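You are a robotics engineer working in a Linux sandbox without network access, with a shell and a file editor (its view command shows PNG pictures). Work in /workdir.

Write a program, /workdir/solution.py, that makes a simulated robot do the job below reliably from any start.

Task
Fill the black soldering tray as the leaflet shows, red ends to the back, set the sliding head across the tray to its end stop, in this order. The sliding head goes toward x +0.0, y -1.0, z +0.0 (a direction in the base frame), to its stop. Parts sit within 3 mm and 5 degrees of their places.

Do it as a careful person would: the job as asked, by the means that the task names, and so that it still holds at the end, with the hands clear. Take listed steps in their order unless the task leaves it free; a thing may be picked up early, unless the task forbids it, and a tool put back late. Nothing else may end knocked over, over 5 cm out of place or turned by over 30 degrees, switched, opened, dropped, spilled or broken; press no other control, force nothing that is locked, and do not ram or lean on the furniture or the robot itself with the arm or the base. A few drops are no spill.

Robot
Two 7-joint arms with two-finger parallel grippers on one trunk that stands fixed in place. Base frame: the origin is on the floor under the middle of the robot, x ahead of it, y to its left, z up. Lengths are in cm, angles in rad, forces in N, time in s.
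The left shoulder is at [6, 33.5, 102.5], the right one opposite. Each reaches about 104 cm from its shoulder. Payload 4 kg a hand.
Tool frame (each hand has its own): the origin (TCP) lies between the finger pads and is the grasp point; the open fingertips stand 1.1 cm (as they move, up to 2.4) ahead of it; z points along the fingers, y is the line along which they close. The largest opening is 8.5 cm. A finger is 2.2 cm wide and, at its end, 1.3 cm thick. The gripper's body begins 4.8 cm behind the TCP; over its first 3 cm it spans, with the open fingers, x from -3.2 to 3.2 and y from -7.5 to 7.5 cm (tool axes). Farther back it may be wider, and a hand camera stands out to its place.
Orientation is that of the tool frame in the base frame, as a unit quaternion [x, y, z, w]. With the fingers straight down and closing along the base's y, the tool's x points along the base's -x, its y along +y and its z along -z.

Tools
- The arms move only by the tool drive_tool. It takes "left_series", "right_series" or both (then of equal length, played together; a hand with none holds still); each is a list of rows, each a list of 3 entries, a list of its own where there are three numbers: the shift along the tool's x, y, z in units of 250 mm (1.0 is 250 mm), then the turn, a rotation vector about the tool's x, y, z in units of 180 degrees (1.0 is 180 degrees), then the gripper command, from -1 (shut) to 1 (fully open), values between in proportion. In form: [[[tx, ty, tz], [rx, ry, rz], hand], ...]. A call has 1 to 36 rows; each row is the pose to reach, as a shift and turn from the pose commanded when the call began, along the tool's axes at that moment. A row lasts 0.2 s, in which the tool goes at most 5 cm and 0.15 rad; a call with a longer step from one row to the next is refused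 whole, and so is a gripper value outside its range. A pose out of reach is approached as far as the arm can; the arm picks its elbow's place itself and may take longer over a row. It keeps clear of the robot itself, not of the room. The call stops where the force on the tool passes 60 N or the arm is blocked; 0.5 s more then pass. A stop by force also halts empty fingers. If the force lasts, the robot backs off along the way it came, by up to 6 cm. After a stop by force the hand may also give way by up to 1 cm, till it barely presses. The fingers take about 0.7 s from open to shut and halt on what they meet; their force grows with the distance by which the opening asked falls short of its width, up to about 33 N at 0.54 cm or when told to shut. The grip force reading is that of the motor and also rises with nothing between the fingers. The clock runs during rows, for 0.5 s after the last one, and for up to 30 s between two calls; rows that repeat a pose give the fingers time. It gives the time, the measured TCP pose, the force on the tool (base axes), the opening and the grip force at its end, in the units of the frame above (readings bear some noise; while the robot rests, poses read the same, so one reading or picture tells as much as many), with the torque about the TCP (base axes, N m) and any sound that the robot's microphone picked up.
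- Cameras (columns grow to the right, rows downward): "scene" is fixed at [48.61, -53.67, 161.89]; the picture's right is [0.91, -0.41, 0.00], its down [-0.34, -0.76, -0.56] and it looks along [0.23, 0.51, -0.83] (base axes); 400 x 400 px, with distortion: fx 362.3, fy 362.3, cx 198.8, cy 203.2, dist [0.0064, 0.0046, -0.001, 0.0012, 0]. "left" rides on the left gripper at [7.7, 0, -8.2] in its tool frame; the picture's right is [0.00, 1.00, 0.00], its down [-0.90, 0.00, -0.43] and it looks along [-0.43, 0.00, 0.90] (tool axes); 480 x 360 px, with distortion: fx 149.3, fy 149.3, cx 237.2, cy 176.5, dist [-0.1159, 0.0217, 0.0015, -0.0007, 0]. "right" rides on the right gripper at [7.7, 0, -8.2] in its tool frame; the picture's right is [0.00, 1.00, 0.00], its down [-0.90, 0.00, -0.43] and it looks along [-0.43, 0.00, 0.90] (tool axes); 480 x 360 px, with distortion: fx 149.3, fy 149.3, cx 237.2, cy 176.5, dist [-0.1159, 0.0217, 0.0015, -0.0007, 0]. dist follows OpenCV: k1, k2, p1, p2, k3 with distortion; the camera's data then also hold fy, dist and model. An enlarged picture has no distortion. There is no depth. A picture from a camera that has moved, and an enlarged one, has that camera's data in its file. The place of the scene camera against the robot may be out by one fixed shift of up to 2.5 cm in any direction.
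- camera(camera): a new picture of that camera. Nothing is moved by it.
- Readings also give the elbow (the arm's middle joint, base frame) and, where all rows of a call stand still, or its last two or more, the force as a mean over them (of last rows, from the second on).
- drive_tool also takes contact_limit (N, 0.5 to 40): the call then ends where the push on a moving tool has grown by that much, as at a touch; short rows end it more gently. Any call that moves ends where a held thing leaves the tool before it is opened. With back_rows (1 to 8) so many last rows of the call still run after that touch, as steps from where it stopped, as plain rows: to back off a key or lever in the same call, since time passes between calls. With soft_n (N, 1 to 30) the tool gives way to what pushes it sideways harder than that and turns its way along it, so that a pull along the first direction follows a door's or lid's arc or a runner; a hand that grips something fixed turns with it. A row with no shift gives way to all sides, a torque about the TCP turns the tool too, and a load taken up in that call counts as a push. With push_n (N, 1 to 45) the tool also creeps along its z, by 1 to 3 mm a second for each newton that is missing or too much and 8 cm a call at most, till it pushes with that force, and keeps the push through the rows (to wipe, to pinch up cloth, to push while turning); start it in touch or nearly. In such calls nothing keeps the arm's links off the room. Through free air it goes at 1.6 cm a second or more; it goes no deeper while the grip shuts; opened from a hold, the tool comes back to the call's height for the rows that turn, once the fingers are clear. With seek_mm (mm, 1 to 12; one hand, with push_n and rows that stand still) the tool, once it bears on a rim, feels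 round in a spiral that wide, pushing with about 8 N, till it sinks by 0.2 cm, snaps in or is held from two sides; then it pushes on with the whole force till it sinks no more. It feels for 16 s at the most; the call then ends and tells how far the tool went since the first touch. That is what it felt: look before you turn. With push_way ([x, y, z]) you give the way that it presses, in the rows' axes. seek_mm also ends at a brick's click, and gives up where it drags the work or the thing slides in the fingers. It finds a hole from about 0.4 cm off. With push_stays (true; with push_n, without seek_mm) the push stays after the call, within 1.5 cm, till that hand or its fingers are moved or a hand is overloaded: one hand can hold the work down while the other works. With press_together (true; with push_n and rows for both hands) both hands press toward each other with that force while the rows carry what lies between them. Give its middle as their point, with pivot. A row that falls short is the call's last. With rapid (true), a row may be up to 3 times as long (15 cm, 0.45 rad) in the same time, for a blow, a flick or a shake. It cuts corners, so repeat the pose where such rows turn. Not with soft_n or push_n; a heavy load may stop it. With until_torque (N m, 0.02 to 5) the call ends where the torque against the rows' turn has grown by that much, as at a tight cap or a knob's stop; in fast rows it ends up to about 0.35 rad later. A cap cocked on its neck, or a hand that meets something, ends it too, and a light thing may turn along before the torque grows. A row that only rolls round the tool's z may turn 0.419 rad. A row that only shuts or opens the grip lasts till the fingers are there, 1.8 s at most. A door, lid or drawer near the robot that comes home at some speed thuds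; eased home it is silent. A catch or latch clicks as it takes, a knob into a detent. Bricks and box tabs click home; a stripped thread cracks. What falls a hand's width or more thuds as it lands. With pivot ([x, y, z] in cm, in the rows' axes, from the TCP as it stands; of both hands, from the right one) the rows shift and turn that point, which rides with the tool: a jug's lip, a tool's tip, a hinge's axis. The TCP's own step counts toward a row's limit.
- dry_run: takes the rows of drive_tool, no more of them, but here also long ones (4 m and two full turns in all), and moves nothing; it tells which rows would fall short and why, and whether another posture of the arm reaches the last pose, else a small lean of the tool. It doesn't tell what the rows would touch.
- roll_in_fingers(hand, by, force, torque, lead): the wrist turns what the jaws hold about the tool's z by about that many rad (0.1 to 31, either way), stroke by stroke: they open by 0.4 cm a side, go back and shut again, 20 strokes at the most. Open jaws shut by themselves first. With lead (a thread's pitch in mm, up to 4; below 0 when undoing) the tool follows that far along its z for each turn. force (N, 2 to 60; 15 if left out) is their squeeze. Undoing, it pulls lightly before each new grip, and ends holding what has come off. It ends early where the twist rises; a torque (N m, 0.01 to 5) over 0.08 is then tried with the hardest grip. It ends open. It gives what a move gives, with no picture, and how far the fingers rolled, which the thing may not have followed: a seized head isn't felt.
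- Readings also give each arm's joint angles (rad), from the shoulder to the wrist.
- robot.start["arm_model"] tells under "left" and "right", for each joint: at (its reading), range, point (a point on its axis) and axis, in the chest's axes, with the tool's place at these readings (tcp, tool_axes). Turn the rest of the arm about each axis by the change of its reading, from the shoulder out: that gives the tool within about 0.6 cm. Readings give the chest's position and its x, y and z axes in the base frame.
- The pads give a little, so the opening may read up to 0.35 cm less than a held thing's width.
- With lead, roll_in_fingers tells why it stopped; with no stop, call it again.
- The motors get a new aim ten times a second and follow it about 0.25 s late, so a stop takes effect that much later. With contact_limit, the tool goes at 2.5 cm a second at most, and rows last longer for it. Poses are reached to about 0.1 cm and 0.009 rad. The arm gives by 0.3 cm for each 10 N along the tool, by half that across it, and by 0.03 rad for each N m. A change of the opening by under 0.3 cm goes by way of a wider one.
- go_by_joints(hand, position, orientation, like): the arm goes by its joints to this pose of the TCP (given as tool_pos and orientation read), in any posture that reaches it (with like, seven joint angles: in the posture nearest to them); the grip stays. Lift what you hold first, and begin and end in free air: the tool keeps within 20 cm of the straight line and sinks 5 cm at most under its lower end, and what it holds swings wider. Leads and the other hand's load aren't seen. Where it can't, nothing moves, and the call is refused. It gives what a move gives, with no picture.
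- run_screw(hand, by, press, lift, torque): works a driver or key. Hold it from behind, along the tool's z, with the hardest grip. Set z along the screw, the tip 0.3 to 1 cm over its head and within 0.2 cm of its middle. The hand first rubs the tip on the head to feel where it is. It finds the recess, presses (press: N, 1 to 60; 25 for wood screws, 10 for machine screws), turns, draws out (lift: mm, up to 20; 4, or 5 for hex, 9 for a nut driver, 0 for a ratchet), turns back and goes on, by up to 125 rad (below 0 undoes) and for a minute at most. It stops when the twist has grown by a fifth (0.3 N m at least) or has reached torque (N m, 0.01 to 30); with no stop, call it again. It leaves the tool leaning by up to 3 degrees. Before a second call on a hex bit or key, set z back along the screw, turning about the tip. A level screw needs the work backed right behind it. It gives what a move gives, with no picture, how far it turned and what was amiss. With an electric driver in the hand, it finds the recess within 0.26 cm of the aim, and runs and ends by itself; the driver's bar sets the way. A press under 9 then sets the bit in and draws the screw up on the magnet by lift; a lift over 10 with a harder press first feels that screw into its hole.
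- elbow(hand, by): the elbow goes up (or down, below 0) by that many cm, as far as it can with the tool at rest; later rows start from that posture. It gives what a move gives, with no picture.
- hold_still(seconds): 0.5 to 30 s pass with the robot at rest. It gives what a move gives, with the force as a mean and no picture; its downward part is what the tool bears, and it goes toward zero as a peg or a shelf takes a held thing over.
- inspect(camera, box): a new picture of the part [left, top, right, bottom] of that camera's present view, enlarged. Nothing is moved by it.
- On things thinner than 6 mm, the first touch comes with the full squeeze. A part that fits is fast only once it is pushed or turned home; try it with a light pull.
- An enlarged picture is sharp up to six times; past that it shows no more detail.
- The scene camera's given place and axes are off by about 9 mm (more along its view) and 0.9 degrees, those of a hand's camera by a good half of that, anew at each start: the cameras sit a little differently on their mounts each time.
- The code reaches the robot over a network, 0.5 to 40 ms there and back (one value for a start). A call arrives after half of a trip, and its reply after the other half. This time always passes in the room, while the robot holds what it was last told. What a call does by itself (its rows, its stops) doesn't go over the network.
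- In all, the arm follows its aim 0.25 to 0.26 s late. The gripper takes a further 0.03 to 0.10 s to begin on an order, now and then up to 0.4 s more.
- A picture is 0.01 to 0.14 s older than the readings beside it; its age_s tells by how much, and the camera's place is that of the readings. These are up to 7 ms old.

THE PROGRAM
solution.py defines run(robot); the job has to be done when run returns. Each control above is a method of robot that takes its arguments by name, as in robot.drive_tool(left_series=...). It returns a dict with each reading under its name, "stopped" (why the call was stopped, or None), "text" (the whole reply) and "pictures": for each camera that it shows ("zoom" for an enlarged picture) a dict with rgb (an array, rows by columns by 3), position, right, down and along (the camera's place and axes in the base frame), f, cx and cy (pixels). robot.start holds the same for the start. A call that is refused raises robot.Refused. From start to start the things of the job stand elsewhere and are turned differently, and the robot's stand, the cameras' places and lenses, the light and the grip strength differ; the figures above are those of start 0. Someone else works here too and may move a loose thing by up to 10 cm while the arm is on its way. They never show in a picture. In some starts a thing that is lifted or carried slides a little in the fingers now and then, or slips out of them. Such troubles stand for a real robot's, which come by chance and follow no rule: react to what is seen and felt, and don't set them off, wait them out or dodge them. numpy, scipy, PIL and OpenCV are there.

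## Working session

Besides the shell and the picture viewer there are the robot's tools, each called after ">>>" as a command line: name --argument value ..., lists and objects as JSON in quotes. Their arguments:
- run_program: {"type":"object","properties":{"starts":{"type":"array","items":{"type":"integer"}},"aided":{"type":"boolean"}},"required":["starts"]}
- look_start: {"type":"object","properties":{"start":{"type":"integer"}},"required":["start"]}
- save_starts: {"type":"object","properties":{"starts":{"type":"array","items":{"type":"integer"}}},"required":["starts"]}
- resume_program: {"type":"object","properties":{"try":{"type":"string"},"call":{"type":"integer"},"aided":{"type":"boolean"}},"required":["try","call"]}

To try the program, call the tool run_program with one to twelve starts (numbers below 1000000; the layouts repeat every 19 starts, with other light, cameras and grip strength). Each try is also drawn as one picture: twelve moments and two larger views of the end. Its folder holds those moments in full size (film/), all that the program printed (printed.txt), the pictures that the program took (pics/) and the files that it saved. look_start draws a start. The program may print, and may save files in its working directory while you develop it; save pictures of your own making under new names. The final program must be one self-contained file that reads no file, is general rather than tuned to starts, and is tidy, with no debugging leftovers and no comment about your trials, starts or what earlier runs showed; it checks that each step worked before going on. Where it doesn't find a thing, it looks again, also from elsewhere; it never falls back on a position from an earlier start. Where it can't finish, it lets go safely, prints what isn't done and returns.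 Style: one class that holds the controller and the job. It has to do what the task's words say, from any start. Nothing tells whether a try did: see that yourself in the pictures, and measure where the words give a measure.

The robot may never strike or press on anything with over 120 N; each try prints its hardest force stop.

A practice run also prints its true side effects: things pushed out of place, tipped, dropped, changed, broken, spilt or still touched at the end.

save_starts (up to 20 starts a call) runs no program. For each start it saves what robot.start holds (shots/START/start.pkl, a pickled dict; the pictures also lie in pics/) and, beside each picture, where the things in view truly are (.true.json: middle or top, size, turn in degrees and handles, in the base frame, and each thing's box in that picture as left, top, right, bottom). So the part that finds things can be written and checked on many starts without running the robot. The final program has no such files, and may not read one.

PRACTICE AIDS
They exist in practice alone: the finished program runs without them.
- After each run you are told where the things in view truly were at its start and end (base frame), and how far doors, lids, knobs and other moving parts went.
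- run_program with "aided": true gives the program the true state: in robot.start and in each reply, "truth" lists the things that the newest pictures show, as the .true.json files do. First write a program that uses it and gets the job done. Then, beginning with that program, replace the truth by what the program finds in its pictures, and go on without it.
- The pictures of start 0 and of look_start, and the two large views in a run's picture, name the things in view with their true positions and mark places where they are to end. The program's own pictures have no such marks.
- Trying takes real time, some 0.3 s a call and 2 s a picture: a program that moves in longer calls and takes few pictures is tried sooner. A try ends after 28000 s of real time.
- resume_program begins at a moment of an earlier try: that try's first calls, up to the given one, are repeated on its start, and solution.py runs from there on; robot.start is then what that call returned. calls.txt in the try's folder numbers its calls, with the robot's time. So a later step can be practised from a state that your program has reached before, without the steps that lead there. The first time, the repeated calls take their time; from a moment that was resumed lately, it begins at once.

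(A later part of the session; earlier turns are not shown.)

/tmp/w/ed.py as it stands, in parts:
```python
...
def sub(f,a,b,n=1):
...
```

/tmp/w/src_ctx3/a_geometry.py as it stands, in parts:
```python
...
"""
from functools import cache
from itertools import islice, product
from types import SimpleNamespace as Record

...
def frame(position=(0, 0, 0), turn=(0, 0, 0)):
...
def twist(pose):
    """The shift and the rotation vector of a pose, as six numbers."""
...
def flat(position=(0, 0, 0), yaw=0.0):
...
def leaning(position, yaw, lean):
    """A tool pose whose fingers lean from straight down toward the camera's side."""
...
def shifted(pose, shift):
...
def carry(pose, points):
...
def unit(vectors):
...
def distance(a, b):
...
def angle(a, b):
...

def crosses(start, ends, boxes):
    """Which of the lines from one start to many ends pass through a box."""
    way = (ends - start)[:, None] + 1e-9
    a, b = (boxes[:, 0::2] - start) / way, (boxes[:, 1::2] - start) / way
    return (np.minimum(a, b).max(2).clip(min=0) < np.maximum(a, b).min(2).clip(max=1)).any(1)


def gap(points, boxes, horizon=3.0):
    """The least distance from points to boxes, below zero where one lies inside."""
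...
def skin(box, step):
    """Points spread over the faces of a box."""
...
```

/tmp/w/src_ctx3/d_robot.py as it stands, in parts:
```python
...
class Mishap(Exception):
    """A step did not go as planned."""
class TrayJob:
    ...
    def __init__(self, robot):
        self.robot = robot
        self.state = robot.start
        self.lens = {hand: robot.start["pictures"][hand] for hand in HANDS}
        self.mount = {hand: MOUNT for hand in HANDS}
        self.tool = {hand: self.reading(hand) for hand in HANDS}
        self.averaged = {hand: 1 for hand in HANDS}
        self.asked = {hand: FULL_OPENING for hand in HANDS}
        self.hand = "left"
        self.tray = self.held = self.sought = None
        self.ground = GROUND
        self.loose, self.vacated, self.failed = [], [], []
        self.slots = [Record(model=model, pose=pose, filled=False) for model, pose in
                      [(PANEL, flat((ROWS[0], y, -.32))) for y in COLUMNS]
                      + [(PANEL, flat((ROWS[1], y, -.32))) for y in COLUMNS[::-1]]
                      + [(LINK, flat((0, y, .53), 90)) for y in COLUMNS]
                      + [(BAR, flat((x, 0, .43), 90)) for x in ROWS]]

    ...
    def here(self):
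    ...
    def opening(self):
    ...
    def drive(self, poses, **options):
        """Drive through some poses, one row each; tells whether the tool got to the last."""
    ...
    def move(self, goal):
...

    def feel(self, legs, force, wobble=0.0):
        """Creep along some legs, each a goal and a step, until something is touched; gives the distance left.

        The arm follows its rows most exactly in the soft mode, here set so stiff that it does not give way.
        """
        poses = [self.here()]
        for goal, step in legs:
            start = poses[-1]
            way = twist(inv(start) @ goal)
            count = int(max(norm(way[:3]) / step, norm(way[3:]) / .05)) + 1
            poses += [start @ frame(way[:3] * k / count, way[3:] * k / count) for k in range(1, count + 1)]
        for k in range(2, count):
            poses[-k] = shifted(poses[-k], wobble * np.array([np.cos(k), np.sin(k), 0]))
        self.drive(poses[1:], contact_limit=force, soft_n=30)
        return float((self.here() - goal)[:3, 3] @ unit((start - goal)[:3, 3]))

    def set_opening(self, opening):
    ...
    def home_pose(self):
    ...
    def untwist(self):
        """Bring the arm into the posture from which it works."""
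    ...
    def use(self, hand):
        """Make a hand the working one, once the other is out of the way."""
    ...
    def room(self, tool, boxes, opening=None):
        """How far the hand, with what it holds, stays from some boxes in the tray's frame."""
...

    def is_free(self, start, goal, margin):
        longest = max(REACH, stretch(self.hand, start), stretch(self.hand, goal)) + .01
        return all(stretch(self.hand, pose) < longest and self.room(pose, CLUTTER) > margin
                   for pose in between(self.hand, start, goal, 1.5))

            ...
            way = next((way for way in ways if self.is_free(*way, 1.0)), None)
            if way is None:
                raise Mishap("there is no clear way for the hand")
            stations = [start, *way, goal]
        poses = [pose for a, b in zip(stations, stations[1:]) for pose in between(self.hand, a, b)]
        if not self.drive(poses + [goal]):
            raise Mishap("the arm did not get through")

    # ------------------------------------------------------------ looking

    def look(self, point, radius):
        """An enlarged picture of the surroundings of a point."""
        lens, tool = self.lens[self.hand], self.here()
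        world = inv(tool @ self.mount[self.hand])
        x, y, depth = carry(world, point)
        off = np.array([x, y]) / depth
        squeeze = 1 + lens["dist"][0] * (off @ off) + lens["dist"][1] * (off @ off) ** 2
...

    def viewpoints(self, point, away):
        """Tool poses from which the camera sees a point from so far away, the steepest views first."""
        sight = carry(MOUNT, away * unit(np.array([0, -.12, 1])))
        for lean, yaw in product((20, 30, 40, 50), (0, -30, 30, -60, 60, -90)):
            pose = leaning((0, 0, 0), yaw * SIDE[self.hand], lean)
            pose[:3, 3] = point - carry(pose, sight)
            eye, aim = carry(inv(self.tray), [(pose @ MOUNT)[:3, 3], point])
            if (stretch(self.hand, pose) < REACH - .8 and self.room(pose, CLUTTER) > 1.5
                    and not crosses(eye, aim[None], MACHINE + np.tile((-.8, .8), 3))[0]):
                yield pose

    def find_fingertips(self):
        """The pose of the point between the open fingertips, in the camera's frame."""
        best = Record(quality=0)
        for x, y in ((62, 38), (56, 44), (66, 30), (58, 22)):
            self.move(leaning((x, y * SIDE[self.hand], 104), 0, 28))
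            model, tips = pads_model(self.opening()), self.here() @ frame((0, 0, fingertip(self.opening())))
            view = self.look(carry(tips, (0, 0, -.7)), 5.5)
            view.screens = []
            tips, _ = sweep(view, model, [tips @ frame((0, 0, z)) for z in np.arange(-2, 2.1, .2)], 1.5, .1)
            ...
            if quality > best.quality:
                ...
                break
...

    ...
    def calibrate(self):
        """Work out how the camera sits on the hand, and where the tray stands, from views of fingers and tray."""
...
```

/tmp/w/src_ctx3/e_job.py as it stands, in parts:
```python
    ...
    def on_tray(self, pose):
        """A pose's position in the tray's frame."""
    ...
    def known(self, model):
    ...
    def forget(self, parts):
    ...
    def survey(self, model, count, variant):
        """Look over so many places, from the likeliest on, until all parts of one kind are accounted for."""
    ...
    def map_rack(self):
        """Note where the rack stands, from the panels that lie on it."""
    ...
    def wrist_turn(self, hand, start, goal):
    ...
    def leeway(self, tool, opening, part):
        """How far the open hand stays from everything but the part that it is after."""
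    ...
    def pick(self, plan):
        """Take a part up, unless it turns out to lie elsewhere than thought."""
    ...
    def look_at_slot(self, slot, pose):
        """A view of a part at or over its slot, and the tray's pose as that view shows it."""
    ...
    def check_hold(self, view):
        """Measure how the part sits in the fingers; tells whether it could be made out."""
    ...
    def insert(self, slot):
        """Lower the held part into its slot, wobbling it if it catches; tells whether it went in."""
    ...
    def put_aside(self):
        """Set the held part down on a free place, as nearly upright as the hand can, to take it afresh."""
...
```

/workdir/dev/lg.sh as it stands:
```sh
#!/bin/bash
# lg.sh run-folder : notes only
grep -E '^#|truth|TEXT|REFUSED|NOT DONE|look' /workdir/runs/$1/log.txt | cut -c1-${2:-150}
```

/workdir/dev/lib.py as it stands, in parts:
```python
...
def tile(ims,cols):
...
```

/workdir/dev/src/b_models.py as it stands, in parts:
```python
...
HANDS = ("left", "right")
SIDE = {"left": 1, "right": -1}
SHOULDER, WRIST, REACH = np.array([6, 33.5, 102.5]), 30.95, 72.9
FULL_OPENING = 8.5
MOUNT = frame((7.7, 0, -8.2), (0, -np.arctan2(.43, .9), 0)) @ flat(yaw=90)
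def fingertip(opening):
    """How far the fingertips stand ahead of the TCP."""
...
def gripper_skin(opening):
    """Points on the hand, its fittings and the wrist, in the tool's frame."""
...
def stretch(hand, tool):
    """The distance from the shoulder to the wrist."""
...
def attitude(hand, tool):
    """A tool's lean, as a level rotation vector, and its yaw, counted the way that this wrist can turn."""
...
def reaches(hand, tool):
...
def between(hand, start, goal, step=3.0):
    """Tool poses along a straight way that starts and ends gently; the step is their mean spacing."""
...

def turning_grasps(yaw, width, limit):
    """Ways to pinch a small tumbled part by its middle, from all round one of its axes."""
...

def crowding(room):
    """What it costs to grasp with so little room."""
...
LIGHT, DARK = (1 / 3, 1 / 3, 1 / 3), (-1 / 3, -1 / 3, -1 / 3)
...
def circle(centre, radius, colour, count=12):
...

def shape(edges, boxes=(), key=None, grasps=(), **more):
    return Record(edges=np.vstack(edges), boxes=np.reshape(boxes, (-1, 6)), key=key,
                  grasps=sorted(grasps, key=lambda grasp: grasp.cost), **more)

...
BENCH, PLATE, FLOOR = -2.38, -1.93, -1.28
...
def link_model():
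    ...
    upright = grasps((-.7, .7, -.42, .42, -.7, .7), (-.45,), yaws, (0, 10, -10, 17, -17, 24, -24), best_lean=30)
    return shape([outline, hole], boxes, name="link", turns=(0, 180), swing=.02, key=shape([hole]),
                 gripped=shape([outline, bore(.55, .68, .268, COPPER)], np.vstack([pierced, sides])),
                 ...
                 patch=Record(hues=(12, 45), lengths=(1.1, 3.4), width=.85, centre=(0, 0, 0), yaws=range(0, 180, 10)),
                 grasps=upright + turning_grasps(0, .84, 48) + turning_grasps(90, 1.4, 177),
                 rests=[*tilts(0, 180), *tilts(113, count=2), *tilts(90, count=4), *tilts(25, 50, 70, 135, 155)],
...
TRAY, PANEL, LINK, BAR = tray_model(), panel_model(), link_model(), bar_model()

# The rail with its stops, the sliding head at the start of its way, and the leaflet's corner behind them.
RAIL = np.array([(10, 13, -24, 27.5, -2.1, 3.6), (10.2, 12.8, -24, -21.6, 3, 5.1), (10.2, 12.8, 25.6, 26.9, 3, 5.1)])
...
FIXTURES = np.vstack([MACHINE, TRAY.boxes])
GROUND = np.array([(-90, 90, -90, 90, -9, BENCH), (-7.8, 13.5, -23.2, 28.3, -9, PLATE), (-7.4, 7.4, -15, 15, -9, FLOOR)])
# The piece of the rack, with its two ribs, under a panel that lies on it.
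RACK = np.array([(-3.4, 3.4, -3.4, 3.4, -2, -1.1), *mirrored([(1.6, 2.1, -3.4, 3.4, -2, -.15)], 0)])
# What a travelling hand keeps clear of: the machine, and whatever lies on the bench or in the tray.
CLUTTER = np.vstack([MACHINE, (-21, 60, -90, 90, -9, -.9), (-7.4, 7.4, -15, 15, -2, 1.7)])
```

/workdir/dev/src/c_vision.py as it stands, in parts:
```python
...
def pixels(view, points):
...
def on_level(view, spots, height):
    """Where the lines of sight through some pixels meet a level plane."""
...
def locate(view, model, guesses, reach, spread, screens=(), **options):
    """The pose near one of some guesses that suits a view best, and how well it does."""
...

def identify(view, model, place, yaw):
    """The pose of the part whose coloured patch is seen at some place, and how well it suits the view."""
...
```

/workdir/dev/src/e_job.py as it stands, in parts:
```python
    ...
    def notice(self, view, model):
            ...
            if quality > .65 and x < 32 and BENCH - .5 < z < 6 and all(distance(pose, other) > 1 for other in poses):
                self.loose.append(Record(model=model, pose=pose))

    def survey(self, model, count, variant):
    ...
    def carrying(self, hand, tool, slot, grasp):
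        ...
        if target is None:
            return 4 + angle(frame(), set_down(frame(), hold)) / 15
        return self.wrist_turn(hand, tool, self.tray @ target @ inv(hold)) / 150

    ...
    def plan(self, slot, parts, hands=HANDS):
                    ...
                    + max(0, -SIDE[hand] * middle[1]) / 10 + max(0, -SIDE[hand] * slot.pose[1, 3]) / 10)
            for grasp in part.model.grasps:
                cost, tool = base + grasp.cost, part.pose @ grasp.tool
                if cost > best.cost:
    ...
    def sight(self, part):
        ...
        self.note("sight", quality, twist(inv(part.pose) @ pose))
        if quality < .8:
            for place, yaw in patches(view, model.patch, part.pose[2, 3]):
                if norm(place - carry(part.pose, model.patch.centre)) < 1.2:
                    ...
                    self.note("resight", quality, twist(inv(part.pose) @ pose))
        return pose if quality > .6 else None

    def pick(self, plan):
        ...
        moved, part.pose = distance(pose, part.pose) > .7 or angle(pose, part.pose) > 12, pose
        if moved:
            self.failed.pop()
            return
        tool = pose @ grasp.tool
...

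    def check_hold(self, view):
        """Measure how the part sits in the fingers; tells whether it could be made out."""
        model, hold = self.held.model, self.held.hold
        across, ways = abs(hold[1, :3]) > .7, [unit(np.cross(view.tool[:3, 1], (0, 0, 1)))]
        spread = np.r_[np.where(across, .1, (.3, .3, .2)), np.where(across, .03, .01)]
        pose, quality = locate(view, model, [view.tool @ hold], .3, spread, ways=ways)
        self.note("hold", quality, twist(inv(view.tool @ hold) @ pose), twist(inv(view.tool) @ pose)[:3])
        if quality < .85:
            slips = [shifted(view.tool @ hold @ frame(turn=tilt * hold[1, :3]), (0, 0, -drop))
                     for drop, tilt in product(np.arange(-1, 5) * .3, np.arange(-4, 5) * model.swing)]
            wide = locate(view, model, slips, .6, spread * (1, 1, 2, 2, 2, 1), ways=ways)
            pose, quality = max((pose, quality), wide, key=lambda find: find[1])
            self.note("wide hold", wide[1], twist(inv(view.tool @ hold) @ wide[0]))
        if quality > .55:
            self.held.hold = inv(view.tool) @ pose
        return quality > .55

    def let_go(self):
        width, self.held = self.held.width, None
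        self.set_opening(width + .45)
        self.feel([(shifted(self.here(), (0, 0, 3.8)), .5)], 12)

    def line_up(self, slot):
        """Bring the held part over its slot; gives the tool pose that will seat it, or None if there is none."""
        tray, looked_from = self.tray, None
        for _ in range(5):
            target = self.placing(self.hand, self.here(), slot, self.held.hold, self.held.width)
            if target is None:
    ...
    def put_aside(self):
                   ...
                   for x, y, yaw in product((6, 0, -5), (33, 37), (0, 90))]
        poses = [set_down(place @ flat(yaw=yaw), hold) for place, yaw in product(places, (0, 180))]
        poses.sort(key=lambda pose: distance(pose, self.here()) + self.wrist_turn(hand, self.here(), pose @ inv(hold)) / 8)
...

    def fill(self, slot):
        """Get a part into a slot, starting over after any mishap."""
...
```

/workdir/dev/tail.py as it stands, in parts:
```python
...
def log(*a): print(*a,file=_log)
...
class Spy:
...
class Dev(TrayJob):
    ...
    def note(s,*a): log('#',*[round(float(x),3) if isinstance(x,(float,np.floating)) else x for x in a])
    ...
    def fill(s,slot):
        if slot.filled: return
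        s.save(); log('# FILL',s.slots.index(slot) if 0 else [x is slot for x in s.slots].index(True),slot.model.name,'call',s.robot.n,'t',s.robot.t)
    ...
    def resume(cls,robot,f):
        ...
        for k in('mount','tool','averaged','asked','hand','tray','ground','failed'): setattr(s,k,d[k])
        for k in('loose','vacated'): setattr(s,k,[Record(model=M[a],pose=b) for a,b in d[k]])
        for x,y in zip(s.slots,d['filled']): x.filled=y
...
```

View /tmp/w/g.png

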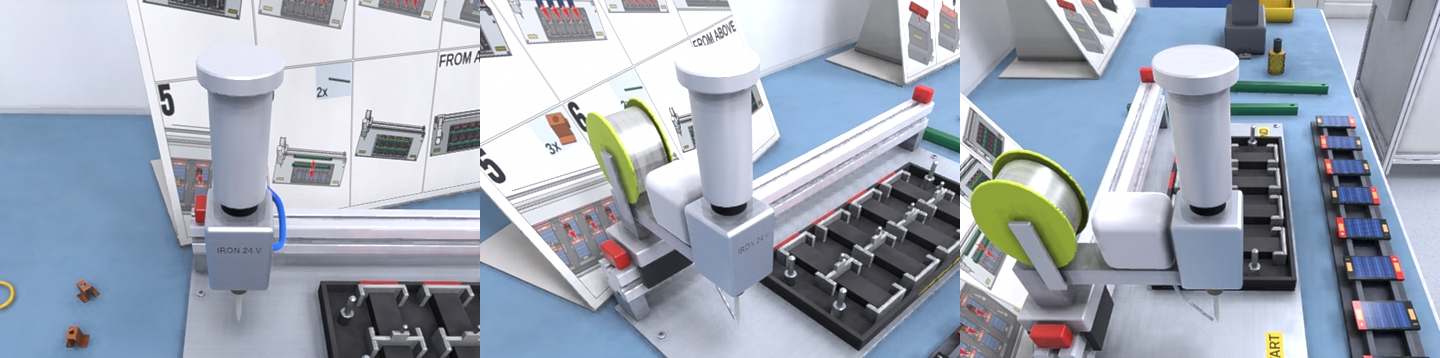

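```bash
cd /tmp/w; cat > e3.py <<'E'
from ed import *
# ---------------- imports
sub('a_geometry.py','from functools import cache\n','from functools import cache\nfrom heapq import heappop, heappush\n')
sub('a_geometry.py','''def crosses(start''','''def grown(boxes, margin):
    return boxes + np.tile((-margin, margin), 3)


def crosses(start''')
# ---------------- models
between('b_models.py','def turning_grasps','def crowding','''def tumbled_grasps(pose):
    """Ways to pinch a link that has fallen over, by its ends or, clear of its feet, by its walls."""
    corners, ways = carry(pose, skin(LINK.boxes[0], np.inf)), []
    heights = np.r_[corners[:, 2], carry(pose, skin(LINK.bounds * (1, 1, 1, 1, 1, -1), np.inf))[:, 2]] - pose[2, 3]
    for axis, half in ((0, .7), (1, .42)):
        x, y, z = pose[:3, axis]
        level = inv(pose) @ flat(pose[:3, 3], np.degrees(np.arctan2(-x, y)))
        for grasp in grasps((-.5, .5, -half, half, heights.min(), heights.max()), (heights.min() + .2,), (0, 180)):
            tool = level @ grasp.tool
            lift = max(0, -.5 - carry(tool, [(x, 0, fingertip(2 * half)) for x in (1.1, -1.1)])[:, 2].min()) * axis
            if abs(z) < .45 and lift < .8:
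                grasp.tool, grasp.up, grasp.cost = shifted(tool, (0, 0, lift)), level[:3, 2], 3 + .8 / grasp.bite
                ways.append(grasp)
    return ways


def set_down(place, model, hold, width):
    """How to leave a held part at a place: the tool's pose, and the tilt and the fall that the hand cannot spare it."""
    tool = place @ inv(hold)
    excess = max(0, np.arccos(np.clip(-tool[2, 2], -1, 1)) - np.radians(50 if tool[2, 0] > 0 else 30))
    tool = frame(place[:3, 3], unit(np.cross(tool[:3, 2], (0, 0, -1))) * excess) @ frame(-place[:3, 3]) @ tool
    lowest = carry(tool @ hold, skin(model.bounds, np.inf))[:, 2].min()
    fall = max(0, lowest - carry(tool, gripper_skin(round(width, 1)))[:, 2].min())
    return shifted(tool, (0, 0, place[2, 3] + model.bounds[4] - lowest + fall)), np.degrees(excess), fall


''')
sub('b_models.py','''    return Record(edges=np.vstack(edges), boxes=np.reshape(boxes, (-1, 6)), key=key,
                  grasps=sorted(grasps, key=lambda grasp: grasp.cost), **more)''','''    return Record(edges=np.vstack(edges), boxes=np.reshape(boxes, (-1, 6)), key=key, gripped=gripped, **more)''')
sub('b_models.py','def shape(edges, boxes=(), key=None, grasps=(), **more):','def shape(edges, boxes=(), key=None, gripped=None, **more):')
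sub('b_models.py','grasps=upright + turning_grasps(0, .84, 48) + turning_grasps(90, 1.4, 177),','grasps=upright,')
between('b_models.py','# The rail with its stops','GROUND =','''HANDLE = shape([circle((0, 0, 18), 1.9, LIGHT, 40)])

# The rail with its stops, the sliding head at the start of its way, and the leaflet's corner behind them.
HEAD_START, HEAD_STOP = 23, -18
RAIL = np.array([(10, 13, -24, 27.5, -2.1, 3.6), (10.2, 12.8, -24, -21.6, 3, 5.1), (10.2, 12.8, 25.6, 26.9, 3, 5.1)])
SPOOL = [(10.15 - 2.55 * np.cos(a), 10.15 + 2.55 * np.cos(a), 21.4, 24.6, 8.6, 11.2 + 2.55 * np.sin(a + .2))
         for a in np.arange(8) * .2]
HEAD = np.array([(9.2, 13.7, 20.5, 25.5, 1.3, 4.7), (10.1, 12.8, 21.7, 24.3, 4.7, 8.6), (0, 12.8, 21.7, 24.3, 7, 8.6),
                 (9.5, 10.7, 21.1, 24.9, 7.4, 11.9), (-1.9, 7.1, 21.1, 24.9, 7.1, 11.7), (-1.5, 4.5, 20, 25.5, 1.6, 9),
                 (-1.5, 1.5, 21.5, 24.5, 11.5, 17), (-2, 2, 21, 25, 17, 18.1), *SPOOL])
MACHINE = np.vstack([RAIL, HEAD, (21, 60, -26, 14, -2, 25)])
FIXTURES = np.vstack([MACHINE, TRAY.boxes])
''')
between('b_models.py','# What a travelling hand keeps',None,'''# What a travelling hand keeps clear of: the machine, and whatever stands on the bench or lies in the tray.
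CLUTTER = np.vstack([grown(MACHINE, .7), (-21, 60, -90, 90, -9, -.6), (-7.4, 7.4, -15, 15, -2, 1.7),
                     (-13, -3, -60, -44, -2, 5), (-21, 60, -90, -53, -2, 14)])
''')
# ---------------- vision
between('c_vision.py','def identify',None,'''def readings(view, model, places, yaw, reach):
    """For each way in which a part can rest, its pose near some places that suits a view best, and how well."""
    for rests in model.rests:
        guesses = [flat(place, yaw + turn) @ rest @ frame(np.negative(model.patch.centre))
                   for place, turn, rest in product(places, model.patch.yaws, rests)]
        yield locate(view, model, guesses, reach, (.8, .8, .8, .1, .1, .2))


def identify(view, model, place, yaw):
    """The pose of the part whose coloured patch is seen at some place, and how well it suits the view."""
    rises = (-1.2, 0, 1.2) if model.bounds[1] > 1 else (0,)
    places = [on_level(view, pixels(view, place), place[2] + rise)[0] for rise in rises]
    best = (None, -1)
    for reading in readings(view, model, places, yaw, .4):
        best = max(best, reading, key=lambda find: find[1])
        if best[1] > .82:
            break
    return best


def reconcile(views, model, place):
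    """The pose of a small part near some place that suits several views best, and how well it does."""
    best = (frame(place), 0)
    for pose, quality in [reading for view in views for reading in readings(view, model, [place], 0, .9)]:
        if quality < .6:
            continue
        finds = [locate(view, model, [pose], 1.2, (.3, .3, .3, .03, .03, .03)) for view in views]
        quality = np.mean([find[1] for find in finds])
        if quality > best[1]:
            rays = [unit(find[0][:3, 3] - view.eye) for view, find in zip(views, finds)]
            weights = [np.eye(3) - .97 * np.outer(ray, ray) for ray in rays]
            middle = np.linalg.solve(sum(weights), sum(w @ find[0][:3, 3] for w, find in zip(weights, finds)))
            best = (shifted(pose, middle - pose[:3, 3]), quality)
    return best
''')
# ---------------- robot
between('d_robot.py','    def is_free','    # ------------------------------------------------------------ looking','''    def is_free(self, start, goal, tight):
        """Whether a straight way keeps clear of things; near some tight places, it need only be no tighter."""
        longest = max(REACH, stretch(self.hand, start), stretch(self.hand, goal)) + .01
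        return all(stretch(self.hand, pose) < longest
                   and self.room(pose, CLUTTER) > min(1, *(room - .2 + .08 * distance(pose, end) for end, room in tight))
                   for pose in between(self.hand, start, goal, 1.5))

    def stations(self, pose):
        """Places by way of which the hand may come to a pose or leave it."""
        side, (x, y, z) = SIDE[self.hand], self.on_tray(pose)
        shifts = [(0, 0, 2), (0, 0, 5), (0, 0, 10), (-3, 0, 16), (-5, 0, 24), (0, 5 * side, 0), (0, 10 * side, 1)]
        shifts += [(front - x, aside - y, max(0, 4.5 - z)) for front in (-9.5, -13) for aside in (y, 14, 34 * side)]
        places = [shifted(pose, shift) for shift in shifts] + [pose @ frame((0, 0, -back)) for back in (8, 16, 24)]
        return [place for place in places if stretch(self.hand, place) < REACH + .3 and self.room(place, CLUTTER) > .8]

    def route(self, goal):
        """Tool poses along the shortest and lowest way found that keeps clear of the machine."""
        start = self.here()
        tight = [(end, self.room(end, CLUTTER)) for end in (start, goal)]
        places = [start, goal, *self.stations(start), *self.stations(goal)]
        queue, reached = [(0, 0, [0])], set()
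        while queue:
            _, length, way = heappop(queue)
            last = places[way[-1]]
            if way[-1] in reached or reached and not self.is_free(places[way[-2]], last, tight):
                continue
            if last is goal:
                return [pose for a, b in zip(way, way[1:]) for pose in between(self.hand, places[a], places[b])] + [goal]
            reached.add(way[-1])
            for k, place in enumerate(places):
                further = length + 3 + norm((place - last)[:3, 3] * (1, 1, 3 if self.held else 1))
                heappush(queue, (further + distance(place, goal), further, way + [k]))
        raise Mishap("there is no clear way for the hand")

    def withdraw(self):
        """Feel the way up into the open, if the hand is down among things."""
        if self.room(self.here(), CLUTTER) < 1:
            places = [shifted(self.here(), (0, 0, 3.8)), self.here() @ frame((0, 0, -4.5))]
            self.feel([(max(places, key=lambda place: min(1, self.room(place, MACHINE))), .5)], 12)

    def travel(self, goal):
        """Go to a pose; an arm that gets stuck on the way is brought back into its usual posture first."""
        if self.drive(self.route(goal)):
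            return
        self.withdraw()
        self.drive(self.route(shifted(self.here(), (self.home_pose() - self.here())[:3, 3])))
        if distance(self.here(), self.home_pose()) < 8:
            self.untwist()
        if not self.drive(self.route(goal)):
            raise Mishap("the arm did not get through")

''')
between('d_robot.py','    def viewpoints','    def find_fingertips','''    def viewpoints(self, point, away, leans=(20, 30, 40, 50), yaws=(0, -30, 30, -60, 60, -90)):
        """Tool poses from which the camera sees a point from so far away."""
        sight = carry(MOUNT, away * unit(np.array([0, -.12, 1])))
        for lean, yaw in product(leans, yaws):
            pose = leaning((0, 0, 0), yaw * SIDE[self.hand], lean)
            pose[:3, 3] = point - carry(pose, sight)
            eye, aim = carry(inv(self.tray), [(pose @ MOUNT)[:3, 3], point])
            if (stretch(self.hand, pose) < REACH - .8 and self.room(pose, CLUTTER) > 1.2
                    and not crosses(eye, aim[None], grown(MACHINE, .8))[0]):
                yield pose

''')
# ---------------- job
sub('e_job.py','''                self.loose.append(Record(model=model, pose=pose))
''','''                self.loose.append(Record(model=model, pose=self.grounded(view, model, pose), examined=False))

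    def grounded(self, view, model, pose):
        """A pose moved along the line of sight onto the bench, if the part seems to stand there."""
        level = self.tray[2, 3] + BENCH - model.bounds[4]
        place = on_level(view, pixels(view, pose[:3, 3]), level)[0]
        apart = gap(carry(inv(self.tray), [place - (0, 0, .5)]), self.ground[1:]) > .5
        standing = model is not PANEL and apart and pose[2, 2] > .99 and abs(pose[2, 3] - level) < 1
        return shifted(pose, .75 * (place - pose[:3, 3])) if standing else pose

    def examine(self, part):
        """Settle from several slanting views how a tumbled link lies; one view often leaves that open."""
        point, views = part.pose[:3, 3], []
        self.forget([part])
        self.use("left" if self.on_tray(part.pose)[1] > -5 else "right")
        self.asked[self.hand] = FULL_OPENING
        for yaw in (0, -50, -100, 50, -150):
            pose = next(self.viewpoints(point, 17, (-5, 10, 25, 45), (yaw,)), None)
            if pose is not None and len(views) < 3:
                self.travel(pose)
                views.append(self.look(point, 4))
        pose, quality = reconcile(views, part.model, point)
        self.note("EXAMINE", quality, len(views), pose[:3, 3], "tilt", np.degrees(np.arccos(pose[2, 2])))
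        if quality > .62:
            self.loose.append(Record(model=part.model, pose=pose, examined=True))
''')
sub('e_job.py','''            return 4 + angle(frame(), set_down(frame(), hold)) / 15
''','''            _, tilt, fall = set_down(frame(), slot.model, hold, grasp.width)
            return 4 + tilt / 10 + 2 * fall
''')
sub('e_job.py','''            for grasp in part.model.grasps:
''','''            ways = part.model.grasps + (tumbled_grasps(part.pose) if is_tumbled(part) else [])
            for grasp in sorted(ways, key=lambda grasp: grasp.cost):
''')
sub('b_models.py','def tumbled_grasps','''def is_tumbled(part):
    return part.model is LINK and part.pose[2, 2] < .96


def tumbled_grasps''')
sub('e_job.py','''        if quality < .8:
            for place''','''        if quality < (.5 if part.examined else .78):
            part.examined = False
            for place''')
sub('e_job.py','''        return pose if quality > .6 else None
''','''        return self.grounded(view, model, pose) if quality > .5 else None
''')
sub('e_job.py','''        if moved:
            self.failed.pop()''','''        if moved:
            part.examined = False
            self.failed.pop()''')
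between('e_job.py','    def check_hold','    def line_up','''    def check_hold(self, view):
        """Measure how the part sits in the fingers; tells whether it could be made out."""
        model, hold = self.held.model, self.held.hold
        edges, ways = model.gripped or model, [unit(np.cross(view.tool[:3, 1], (0, 0, 1)))]
        across, reach = abs(hold[1, :3]) > .7, min(.6, .2 * model.bounds[1])
        spread = np.r_[np.where(across, .1, (reach, reach, reach / 4)), np.where(across, .03, .01)]
        pose, quality = locate(view, edges, [view.tool @ hold], reach, spread, ways=ways)
        self.note("hold", quality, twist(inv(view.tool @ hold) @ pose), twist(inv(view.tool) @ pose)[:3])
        if quality < .85:
            slips = [shifted(view.tool @ hold @ frame(turn=tilt * hold[1, :3]), (0, 0, -drop))
                     for drop, tilt in product(np.arange(-1, 7) * .17, np.arange(-4, 5) * model.swing)]
            slid, fitting = locate(view, edges, slips, reach, spread * (1, 1, 2, 2, 2, 1), ways=ways)
            self.note("wide hold", fitting, twist(inv(view.tool @ hold) @ slid))
            if fitting > max(.65, quality + .08):
                pose, quality = slid, fitting
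        if quality > .55:
            self.held.hold = inv(view.tool) @ pose
        return quality > .55

    def let_go(self):
        """Open the fingers wider than any of the part, and draw them off it."""
        span = np.ptp(carry(self.held.hold, skin(self.held.model.bounds, np.inf))[:, 1])
        self.held = None
        self.set_opening(span + .45)
        self.feel([(shifted(self.here(), (0, 0, 3.8)), .5)], 12)

''')
between('e_job.py','        poses = [set_down(place','    def fill','''        tools = [set_down(place @ flat(yaw=yaw), model, hold, self.held.width)[0] for place, yaw in product(places, (0, 180))]
        for tool in sorted(tools, key=lambda tool: distance(tool, self.here()) + self.wrist_turn(hand, self.here(), tool) / 8):
            corners = carry(tool @ hold, skin(model.bounds, 1))
            if (reaches(hand, shifted(tool, self.ABOVE)) and self.leeway(tool, round(self.held.width + 1.5, 1), None) > 1
                    and self.room(tool, self.ground, self.held.width) > -.15 and gap(carry(inv(self.tray), corners), MACHINE) > 1
                    and all(gap(carry(inv(part.pose), corners), part.model.boxes) > 2 for part in self.loose)):
                break
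        else:
            raise Mishap("there is no free place on the bench")
        self.note("ASIDE", (tool @ hold)[:3, 3], "tilt", np.degrees(np.arccos((tool @ hold)[2, 2])), "att", np.degrees(attitude(hand, tool)).round())
        self.travel(shifted(tool, self.ABOVE))
        self.feel([(shifted(tool, (0, 0, 1.5)), .4), (shifted(tool, (0, 0, -.8)), .12)], 3)
        self.sought = self.here() @ hold
        self.let_go()

    def looks_seated(self, slot):
        """Whether the hand's camera shows a part lying true in a slot."""
        view, tray = self.look_at_slot(slot, self.tray @ slot.pose)
        pose, quality = locate(view, slot.model, [tray @ slot.pose], .4, (.3, .3, .1, .03, .03, .1))
        off, corners = inv(tray @ slot.pose) @ pose, skin(slot.model.bounds, np.inf)
        worst = norm(carry(off, corners) - corners, axis=1).max()
        self.note("SEATED", slot.model.name, quality, worst, twist(off))
        return quality > .6 and worst < .33 and abs(twist(off)[5]) < np.radians(4)

    def is_seated(self, slot):
        """Check a slot from where the hand is and, in doubt, from better places."""
        if self.looks_seated(slot):
            return True
        self.asked[self.hand] = FULL_OPENING
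        for pose in islice(self.viewpoints((self.tray @ slot.pose)[:3, 3], 17 + slot.model.bounds[1]), 0, 4, 3):
            self.travel(pose)
            if self.looks_seated(slot):
                return True
        return False

''')
between('e_job.py','    def fill',None,'''    def fetch(self, slot, attempt):
        """Look for parts that suit a slot, as far as need be, and take one up."""
        model = slot.model
        if not self.known(model):
            self.survey(model, len(self.SPOTS), self.searches % 3)
            self.searches += 1
        elif attempt:
            self.survey(model, 2, 0)
        if self.ground is GROUND:
            self.map_rack()
        for part in self.known(model):
            if is_tumbled(part) and not part.examined:
                self.examine(part)
        plan = self.plan(slot, self.known(model))
        if plan is None:
            self.forget(self.known(model))
        else:
            self.pick(plan)

    def fill(self, slot):
        """Get a part into a slot, starting over after any mishap."""
        self.sought, self.searches = self.tray @ flat((*slot.model.usual, 0)), 0
        for attempt in range(16):
            try:
                if not self.held:
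                    self.fetch(slot, attempt)
                if self.held and self.insert(slot):
                    self.sought = self.here()
                    slot.filled = self.is_seated(slot)
                elif self.held:
                    self.put_aside()
            except Mishap as mishap:
                self.note("MISHAP", mishap)
                self.sought = self.here()
                self.withdraw()
            if slot.filled:
                return
        raise Mishap(f"a {slot.model.name} would not go into its place")

    def fill_all(self, model):
        """Fill the slots for one kind of part, and look them over once more before they get covered."""
        slots = [slot for slot in self.slots if slot.model is model]
        for _ in range(3):
            for slot in slots:
                if not slot.filled:
                    self.fill(slot)
            self.asked[self.hand] = FULL_OPENING
            self.travel(next(self.viewpoints(self.tray[:3, 3], 24)))
            for slot in slots:
                slot.filled = self.is_seated(slot)
            if all(slot.filled for slot in slots):
                return
        raise Mishap(f"a {model.name} does not stay in its place")

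    # ------------------------------------------------------------ the head

    def handle_grip(self, along):
        return self.tray @ leaning((0, along, 17.2), -30, 30)

    def find_head(self, likely):
        """How far along the rail the head stands; it is looked for from above, at the likeliest place first."""
        for along in sorted(range(HEAD_STOP, HEAD_START + 1, 8), key=lambda along: abs(along - likely)):
            self.move(shifted(self.handle_grip(likely if abs(along - likely) <= 4 else along), (-3, 0, 7)))
            guess = self.tray @ flat((0, along, 0))
            view = self.look(carry(guess, (0, 0, 18)), 8)
            view.screens = view.screens[:1]
            pose, quality = locate(view, HANDLE, [guess], 6, (.3, .5, .2, .001, .001, .001), ways=[self.tray[:3, 1]])
            self.note("HEAD", quality, self.on_tray(pose))
            if quality > .55:
                return self.on_tray(pose)[1]
        raise Mishap("the head is not to be found")

    def slide_head(self):
        """Take the head by its handle and ease it along the rail to its stop."""
        self.use("left")
        self.asked[self.hand] = FULL_OPENING
        self.travel(shifted(self.handle_grip(HEAD_START), (-3, 0, 7)))
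        along = self.find_head(HEAD_START)
        for _ in range(4):
            self.move(shifted(self.handle_grip(along), (-3, 0, 7)))
            if self.feel([(self.handle_grip(along), .5)], 6) < .5:
                self.set_opening(0)
            felt_stop = False
            if 2.4 < self.opening() < 4.5:
                self.feel([(self.handle_grip(min(along, HEAD_STOP + 1)), .5)], 25, soft=10)
                felt_stop = self.feel([(self.handle_grip(HEAD_STOP - 1.2), .1)], 10, soft=10) > .3
            self.set_opening(FULL_OPENING)
            self.move(shifted(self.here(), (-3, 0, 7)))
            along = self.find_head(self.on_tray(self.here())[1])
            if felt_stop and along < HEAD_STOP + .6:
                self.move(self.home_pose())
                return
        raise Mishap("the head did not get to its stop")

    # ------------------------------------------------------------ the whole job

    def give_up(self):
        """Set down whatever is held, and take the hand away."""
        for step in (self.withdraw, lambda: self.held and self.put_aside(), lambda: self.travel(self.home_pose())):
            try:
                step()
            except Mishap as mishap:
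                print(f"While clearing up, {mishap}.")

    def run(self):
        try:
            for self.hand in HANDS:
                self.untwist()
            for hand in HANDS[::-1]:
                self.use(hand)
                self.calibrate()
            for model in (PANEL, LINK, BAR):
                self.fill_all(model)
            self.slide_head()
            print("Done: the tray is filled and the head stands at its stop.")
        except Mishap as mishap:
            missing = [slot.model.name for slot in self.slots if not slot.filled]
            print(f"Not done: {mishap}. Parts not in place: {', '.join(missing) or 'none'}. The head is not at its stop.")
            if self.tray is not None:
                self.give_up()
''')
sub('d_robot.py','def feel(self, legs, force, wobble=0.0):','def feel(self, legs, force, wobble=0.0, soft=30):')
sub('d_robot.py','contact_limit=force, soft_n=30','contact_limit=force, soft_n=soft')
sub('d_robot.py',"The arm follows its rows most exactly in the soft mode, here set so stiff that it does not give way.","The arm follows its rows most exactly in the soft mode, by default so stiff that it does not give way.")
sub('d_robot.py',"        self.ground = GROUND\n","        self.ground, self.searches = GROUND, 0\n")
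sub('b_models.py','swing=.02','swing=.05')
E
python3 e3.py; cd /workdir/dev; sed -i 's/Record(model=M\[a\],pose=b)/Record(model=M[a],pose=b,examined=False)/; s/if slot.filled: return/pass/' tail.py; cat > t_x.py <<'E'
def run(robot):
    j=Dev(Spy(robot))
    for j.hand in HANDS: j.untwist()
    for hand in HANDS[::-1]:
        j.use(hand); j.calibrate()
    try:
        for s in j.slots[8:]: j.fill(s)
        j.slide_head()
    except Mishap as e: log('NOT DONE',e)
E
./build.sh t_x.py
```

```text
1313 solution.py
```

>>> run_program --starts '[6,0]' --aided true

```text
start 6: the program ran to its end; ended at 553 s after 223 calls; force stops 0; side effects: none; picture: runs/024_start6/film.png
truly, at the start (base frame, cm): red-ended solar panel middle [55.1, 23.9, 75.5], turned 179.0 degrees; red-ended solar panel middle [55.0, 17.2, 75.5], turned -179.0 degrees; red-ended solar panel middle [54.9, 10.5, 75.5], turned 0.0 degrees; red-ended solar panel middle [54.8, 3.8, 75.5], turned 178.0 degrees; red-ended solar panel middle [54.7, -2.9, 75.5], turned -2.0 degrees; red-ended solar panel middle [54.6, -9.6, 75.5], turned 179.0 degrees; red-ended solar panel middle [54.5, -16.3, 75.5], turned 177.0 degrees; red-ended solar panel middle [54.5, -23.0, 75.5], turned -1.0 degrees; copper link middle [61.0, 28.5, 74.7], turned 9.0 degrees; copper link middle [67.6, 34.0, 74.7], turned 6.0 degrees; copper link middle [71.9, 36.0, 74.7], turned 1.0 degrees; hold-down bar middle [73.8, -29.8, 74.6], turned 1.0 degrees; hold-down bar middle [67.7, -39.2, 74.6], turned -3.0 degrees; sliding head middle [76.1, 21.0, 85.6], slid to 0.0 (shut 0.0, open 41.0); long panel board middle [54.8, 0.4, 74.7], turned -91.0 degrees; red test lead middle [59.5, 47.8, 74.3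]
truly, at the end (base frame, cm): red-ended solar panel middle [55.1, 23.9, 75.5], turned 179.0 degrees; red-ended solar panel middle [55.0, 17.2, 75.5], turned -179.0 degrees; red-ended solar panel middle [54.9, 10.5, 75.5], turned 0.0 degrees; red-ended solar panel middle [54.8, 3.8, 75.5], turned 178.0 degrees; red-ended solar panel middle [54.7, -2.9, 75.5], turned -2.0 degrees; red-ended solar panel middle [54.6, -9.6, 75.5], turned 179.0 degrees; red-ended solar panel middle [54.5, -16.3, 75.5], turned 177.0 degrees; red-ended solar panel middle [54.5, -23.0, 75.5], turned -1.0 degrees; copper link middle [70.5, 7.2, 76.8], turned 90.0 degrees; copper link middle [70.5, 1.1, 76.8], turned -90.0 degrees; copper link middle [70.5, -5.1, 76.8], turned -90.0 degrees; copper link middle [70.5, -11.3, 76.8], turned -90.0 degrees; hold-down bar middle [73.6, -2.1, 76.8], turned 90.0 degrees; hold-down bar middle [65.3, -34.2, 75.0], turned -91.0 degrees; sliding head middle [76.1, 21.0, 85.6], slid to 0.0 (shut 0.0, open 41.0); new brush middle [62.5, -48.0, 76.3], turned -90.0 degrees
truly, parts that move: sliding head slides from 0 (shut) to 410 (open) mm: 0 at the start, 0 to 0 on the way, 0 at the end

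start 0: the program ran to its end; ended at 477 s after 157 calls; force stops 0; side effects: st head is still touched; picture: runs/024_start0/film.png
truly, at the start (base frame, cm): red-ended solar panel middle [55.1, 23.0, 75.5], turned -177.0 degrees; red-ended solar panel middle [55.4, 16.3, 75.5], turned -175.0 degrees; red-ended solar panel middle [55.7, 9.6, 75.5], turned 4.0 degrees; red-ended solar panel middle [56.1, 2.9, 75.5], turned -178.0 degrees; red-ended solar panel middle [56.4, -3.7, 75.5], turned 2.0 degrees; red-ended solar panel middle [56.7, -10.4, 75.5], turned -177.0 degrees; red-ended solar panel middle [57.1, -17.1, 75.5], turned -179.0 degrees; red-ended solar panel middle [57.4, -23.8, 75.5], turned 3.0 degrees; copper link middle [65.4, 32.3, 74.7], turned -24.0 degrees; copper link middle [69.4, 30.1, 74.7], turned 9.0 degrees; copper link middle [89.2, 19.7, 74.7], turned 36.0 degrees; hold-down bar middle [70.2, -30.8, 74.6], turned -3.0 degrees; hold-down bar middle [68.3, -36.9, 74.6], turned 7.0 degrees; sliding head middle [76.1, 21.0, 85.6], slid to 0.0 (shut 0.0, open 41.0)
truly, at the end (base frame, cm): red-ended solar panel middle [55.1, 23.0, 75.5], turned -177.0 degrees; red-ended solar panel middle [55.4, 16.3, 75.5], turned -175.0 degrees; red-ended solar panel middle [55.7, 9.6, 75.5], turned 4.0 degrees; red-ended solar panel middle [56.1, 2.9, 75.5], turned -178.0 degrees; red-ended solar panel middle [56.4, -3.7, 75.5], turned 2.0 degrees; red-ended solar panel middle [56.7, -10.4, 75.5], turned -177.0 degrees; red-ended solar panel middle [57.1, -17.1, 75.5], turned -179.0 degrees; red-ended solar panel middle [57.4, -23.8, 75.5], turned 3.0 degrees; copper link middle [70.6, 1.0, 76.8], turned -90.0 degrees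; copper link middle [70.6, -5.0, 76.8], turned -90.0 degrees; copper link middle [70.5, 7.3, 76.8], turned -90.0 degrees; copper link middle [89.2, 19.7, 74.7], turned 36.0 degrees; hold-down bar middle [70.2, -30.8, 74.6], turned -3.0 degrees; hold-down bar middle [68.3, -36.9, 74.6], turned 7.0 degrees; sliding head middle [76.1, 21.0, 85.6], slid to -0.0 (shut 0.0, open 41.0); leaflet middle [101.1, -10.4, 87.3], turned -78.0 degrees
truly, parts that move: sliding head slides from 0 (shut) to 410 (open) mm: 0 at the start, 0 to 0 on the way, -0 at the end
```

```bash
cd /workdir; dev/lg.sh 024_start6 135 | grep -vE 'look|sighting|pads|local' | sed -n '4,85p'
```

```text
# FILL 8 link call 25 t 72.5
# identify link 0.959 [77.974 36.495 74.817  0.012  0.003 -2.364]
# identify link 0.97 [72.04  36.13  74.861  0.007  0.006 -3.12 ]
# identify link 0.939 [67.768 34.106 74.574 -0.001  0.008 -3.032]
# identify link 0.962 [61.152 28.58  74.526 -0.011 -0.011 -2.974]
# PLAN left link [61.165 28.587 74.569] cost 9.504 room 0.9 att [  -4.   20. -170.] 0.84 2.0 [0.03  0.033 4.2  ]
   truth  link [61.0, 28.5, 74.7] 9.0 0
# sight 0.945 [ 0.216 -0.073  0.05  -0.01   0.011 -0.005]
   truth  link [70.5, 7.5, 80.4] 90.0 0
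# hold 0.77 [-0.038 -0.015 -0.009 -0.001 -0.008  0.   ] [-0.328  0.015  2.294]
# wide hold 0.877 [-0.041 -0.013 -0.037 -0.001 -0.019 -0.001]
# INSERT link wobble 0 left 0.014
   truth  link [70.5, 7.2, 76.8] 90.0 0
# SEATED link 0.908 0.106 [-0.095 -0.008 -0.037 -0.001 -0.003  0.001]
# FILL 9 link call 44 t 115.9
# PLAN left link [67.768 34.106 74.581] cost 9.502 room 0.9 att [  4. -30.   6.] 0.84 2.0 [ 0.005 -0.022  4.2  ]
   truth  link [67.6, 34.0, 74.7] 6.0 0
# sight 0.829 [ 0.16   0.007  0.088  0.003 -0.006 -0.004]
   truth  link [70.6, 1.3, 80.5] -90.0 0
# hold 0.774 [ 0.022  0.002 -0.003 -0.001  0.011  0.   ] [-0.507  0.002  2.279]
# wide hold 0.83 [ 0.117  0.    -0.174 -0.001 -0.106 -0.001]
# INSERT link wobble 0 left 0.013
   truth  link [70.5, 1.1, 76.8] -90.0 0
# SEATED link 0.843 0.081 [-0.068  0.018 -0.001 -0.004 -0.004 -0.006]
# FILL 10 link call 58 t 155.9
# PLAN left link [72.056 36.153 74.653] cost 10.104 room 0.9 att [  1. -30.   1.] 0.84 2.0 [-0.017 -0.017  4.2  ]
   truth  link [71.9, 36.0, 74.7] 1.0 0
# sight 0.8 [ 0.228  0.115  0.028  0.002 -0.013  0.003]
   truth  link [70.7, -5.1, 80.1] -90.0 1
# hold 0.821 [-0.002  0.009 -0.001  0.003  0.02  -0.   ] [-0.492  0.009  2.304]
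# wide hold 0.804 [ 0.09   0.01  -0.177  0.004 -0.088  0.   ]
# INSERT link wobble 0 left -0.011
   truth  link [70.5, -5.1, 76.8] -90.0 0
# SEATED link 0.871 0.077 [-0.063  0.037 -0.009  0.003  0.     0.002]
# FILL 11 link call 72 t 196.2
# PLAN left link [78.025 36.517 74.642] cost 11.467 room 0.879 att [ 21. -22.  45.] 0.84 2.0 [-0.034 -0.024  4.2  ]
   truth  link [77.8, 36.4, 74.7] 45.0 0
# sight 0.871 [ 0.188 -0.147  0.039 -0.006 -0.006  0.006]
   truth  link [70.6, -11.3, 80.4] -90.0 0
# hold 0.731 [-0.015  0.004  0.001  0.     0.008  0.   ] [-0.466  0.004  2.29 ]
# wide hold 0.787 [ 0.099  0.005 -0.329  0.002 -0.089  0.001]
# INSERT link wobble 0 left 0.012
   truth  link [70.5, -11.3, 76.8] -90.0 0
# SEATED link 0.857 0.054 [-0.01   0.039 -0.016  0.009  0.003  0.   ]
# FILL 12 bar call 86 t 247.9
# identify bar 1.0 [ 73.808 -29.555  74.486  -0.015  -0.003   0.018]
# identify bar 1.0 [ 67.648 -38.989  74.516  -0.025  -0.029   3.091]
# PLAN right bar [ 73.808 -29.555  74.484] cost 9.663 room 0.9 att [ -1. -15.   1.] 1.4 2.6 [-0.013  0.062  4.2  ]
   truth n bar [73.8, -29.8, 74.6] 1.0 0
# sight 0.0 [ 0.    -0.     0.    -0.    -0.    -0.012]
# resight 0.0 [ 0.    -0.     0.    -0.    -0.    -0.012]
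# MISHAP a bar is not where it was
# identify bar 1.0 [ 73.921 -29.838  74.566  -0.015  -0.01    0.014]
# PLAN right bar [ 67.647 -38.992  74.492] cost 10.048 room 0.9 att [  2.  14. 177.] 1.4 2.6 [-0.069 -0.077  4.199]
   truth n bar [67.7, -39.2, 74.6] -3.0 0
# sight 0.0 [ 0.     0.     0.    -0.    -0.    -0.012]
# resight 0.0 [ 0.     0.     0.    -0.    -0.    -0.012]
# MISHAP a bar is not where it was
# identify bar 1.0 [ 67.686 -39.085  74.568  -0.013  -0.026   3.086]
# PLAN right bar [ 67.683 -39.095  74.505] cost 10.093 room 0.9 att [  0. -15.  -3.] 1.4 2.6 [-0.037 -0.069  4.199]
   truth n bar [67.7, -39.2, 74.6] -3.0 0
# sight 0.0 [ 0.     0.     0.     0.     0.    -0.012]
# resight 0.0 [ 0.     0.     0.     0.     0.    -0.012]
# MISHAP a bar is not where it was
# identify bar 1.0 [ 67.837 -39.302  74.44   -0.031  -0.032   3.09 ]
# PLAN right bar [ 73.929 -29.83   74.504] cost 10.452 room 0.9 att [ -0. -31.   1.] 1.4 2.6 [-0.044  0.062  4.199]
   truth n bar [73.8, -29.8, 74.6] 1.0 0
# sight 1.0 [ 0.006 -0.198 -0.072 -0.     0.007  0.011]
   truth  link [70.5, 1.1, 76.8] -90.0 0
# hold 1.0 [ 0.033  0.012 -0.007  0.     0.007  0.002] [-0.523 -0.012  2.334]
# INSERT bar wobble 0 left -0.0
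   truth  link [70.5, 1.1, 76.8] -90.0 0
# SEATED bar 0.783 0.178 [-0.118  0.102  0.003  0.003  0.001 -0.002]
# FILL 13 bar call 120 t 313.3
# PLAN right bar [ 67.838 -39.297  74.473] cost 10.032 room 0.9 att [  1.  -1. 177.] 1.4 2.6 [-0.085 -0.085  4.198]
   truth n bar [67.7, -39.2, 74.6] -3.0 0
# sight 1.0 [ 0.362  0.026 -0.01   0.    -0.006  0.012]
   truth  link [70.5, 1.1, 76.8] -90.0 0
# hold 0.0 [ 0.  0.  0.  0. -0. -0.] [-0.005  0.     2.05 ]
# wide hold 0.0 [ 0.6   0.   -0.68 -0.    0.04  0.  ]
# ASIDE [ 65.594 -34.921  74.484] tilt 0.0 att [-0. -0. 90.]
# identify bar 1.0 [ 65.734 -35.249  74.819   0.011  -0.016   1.574]
```

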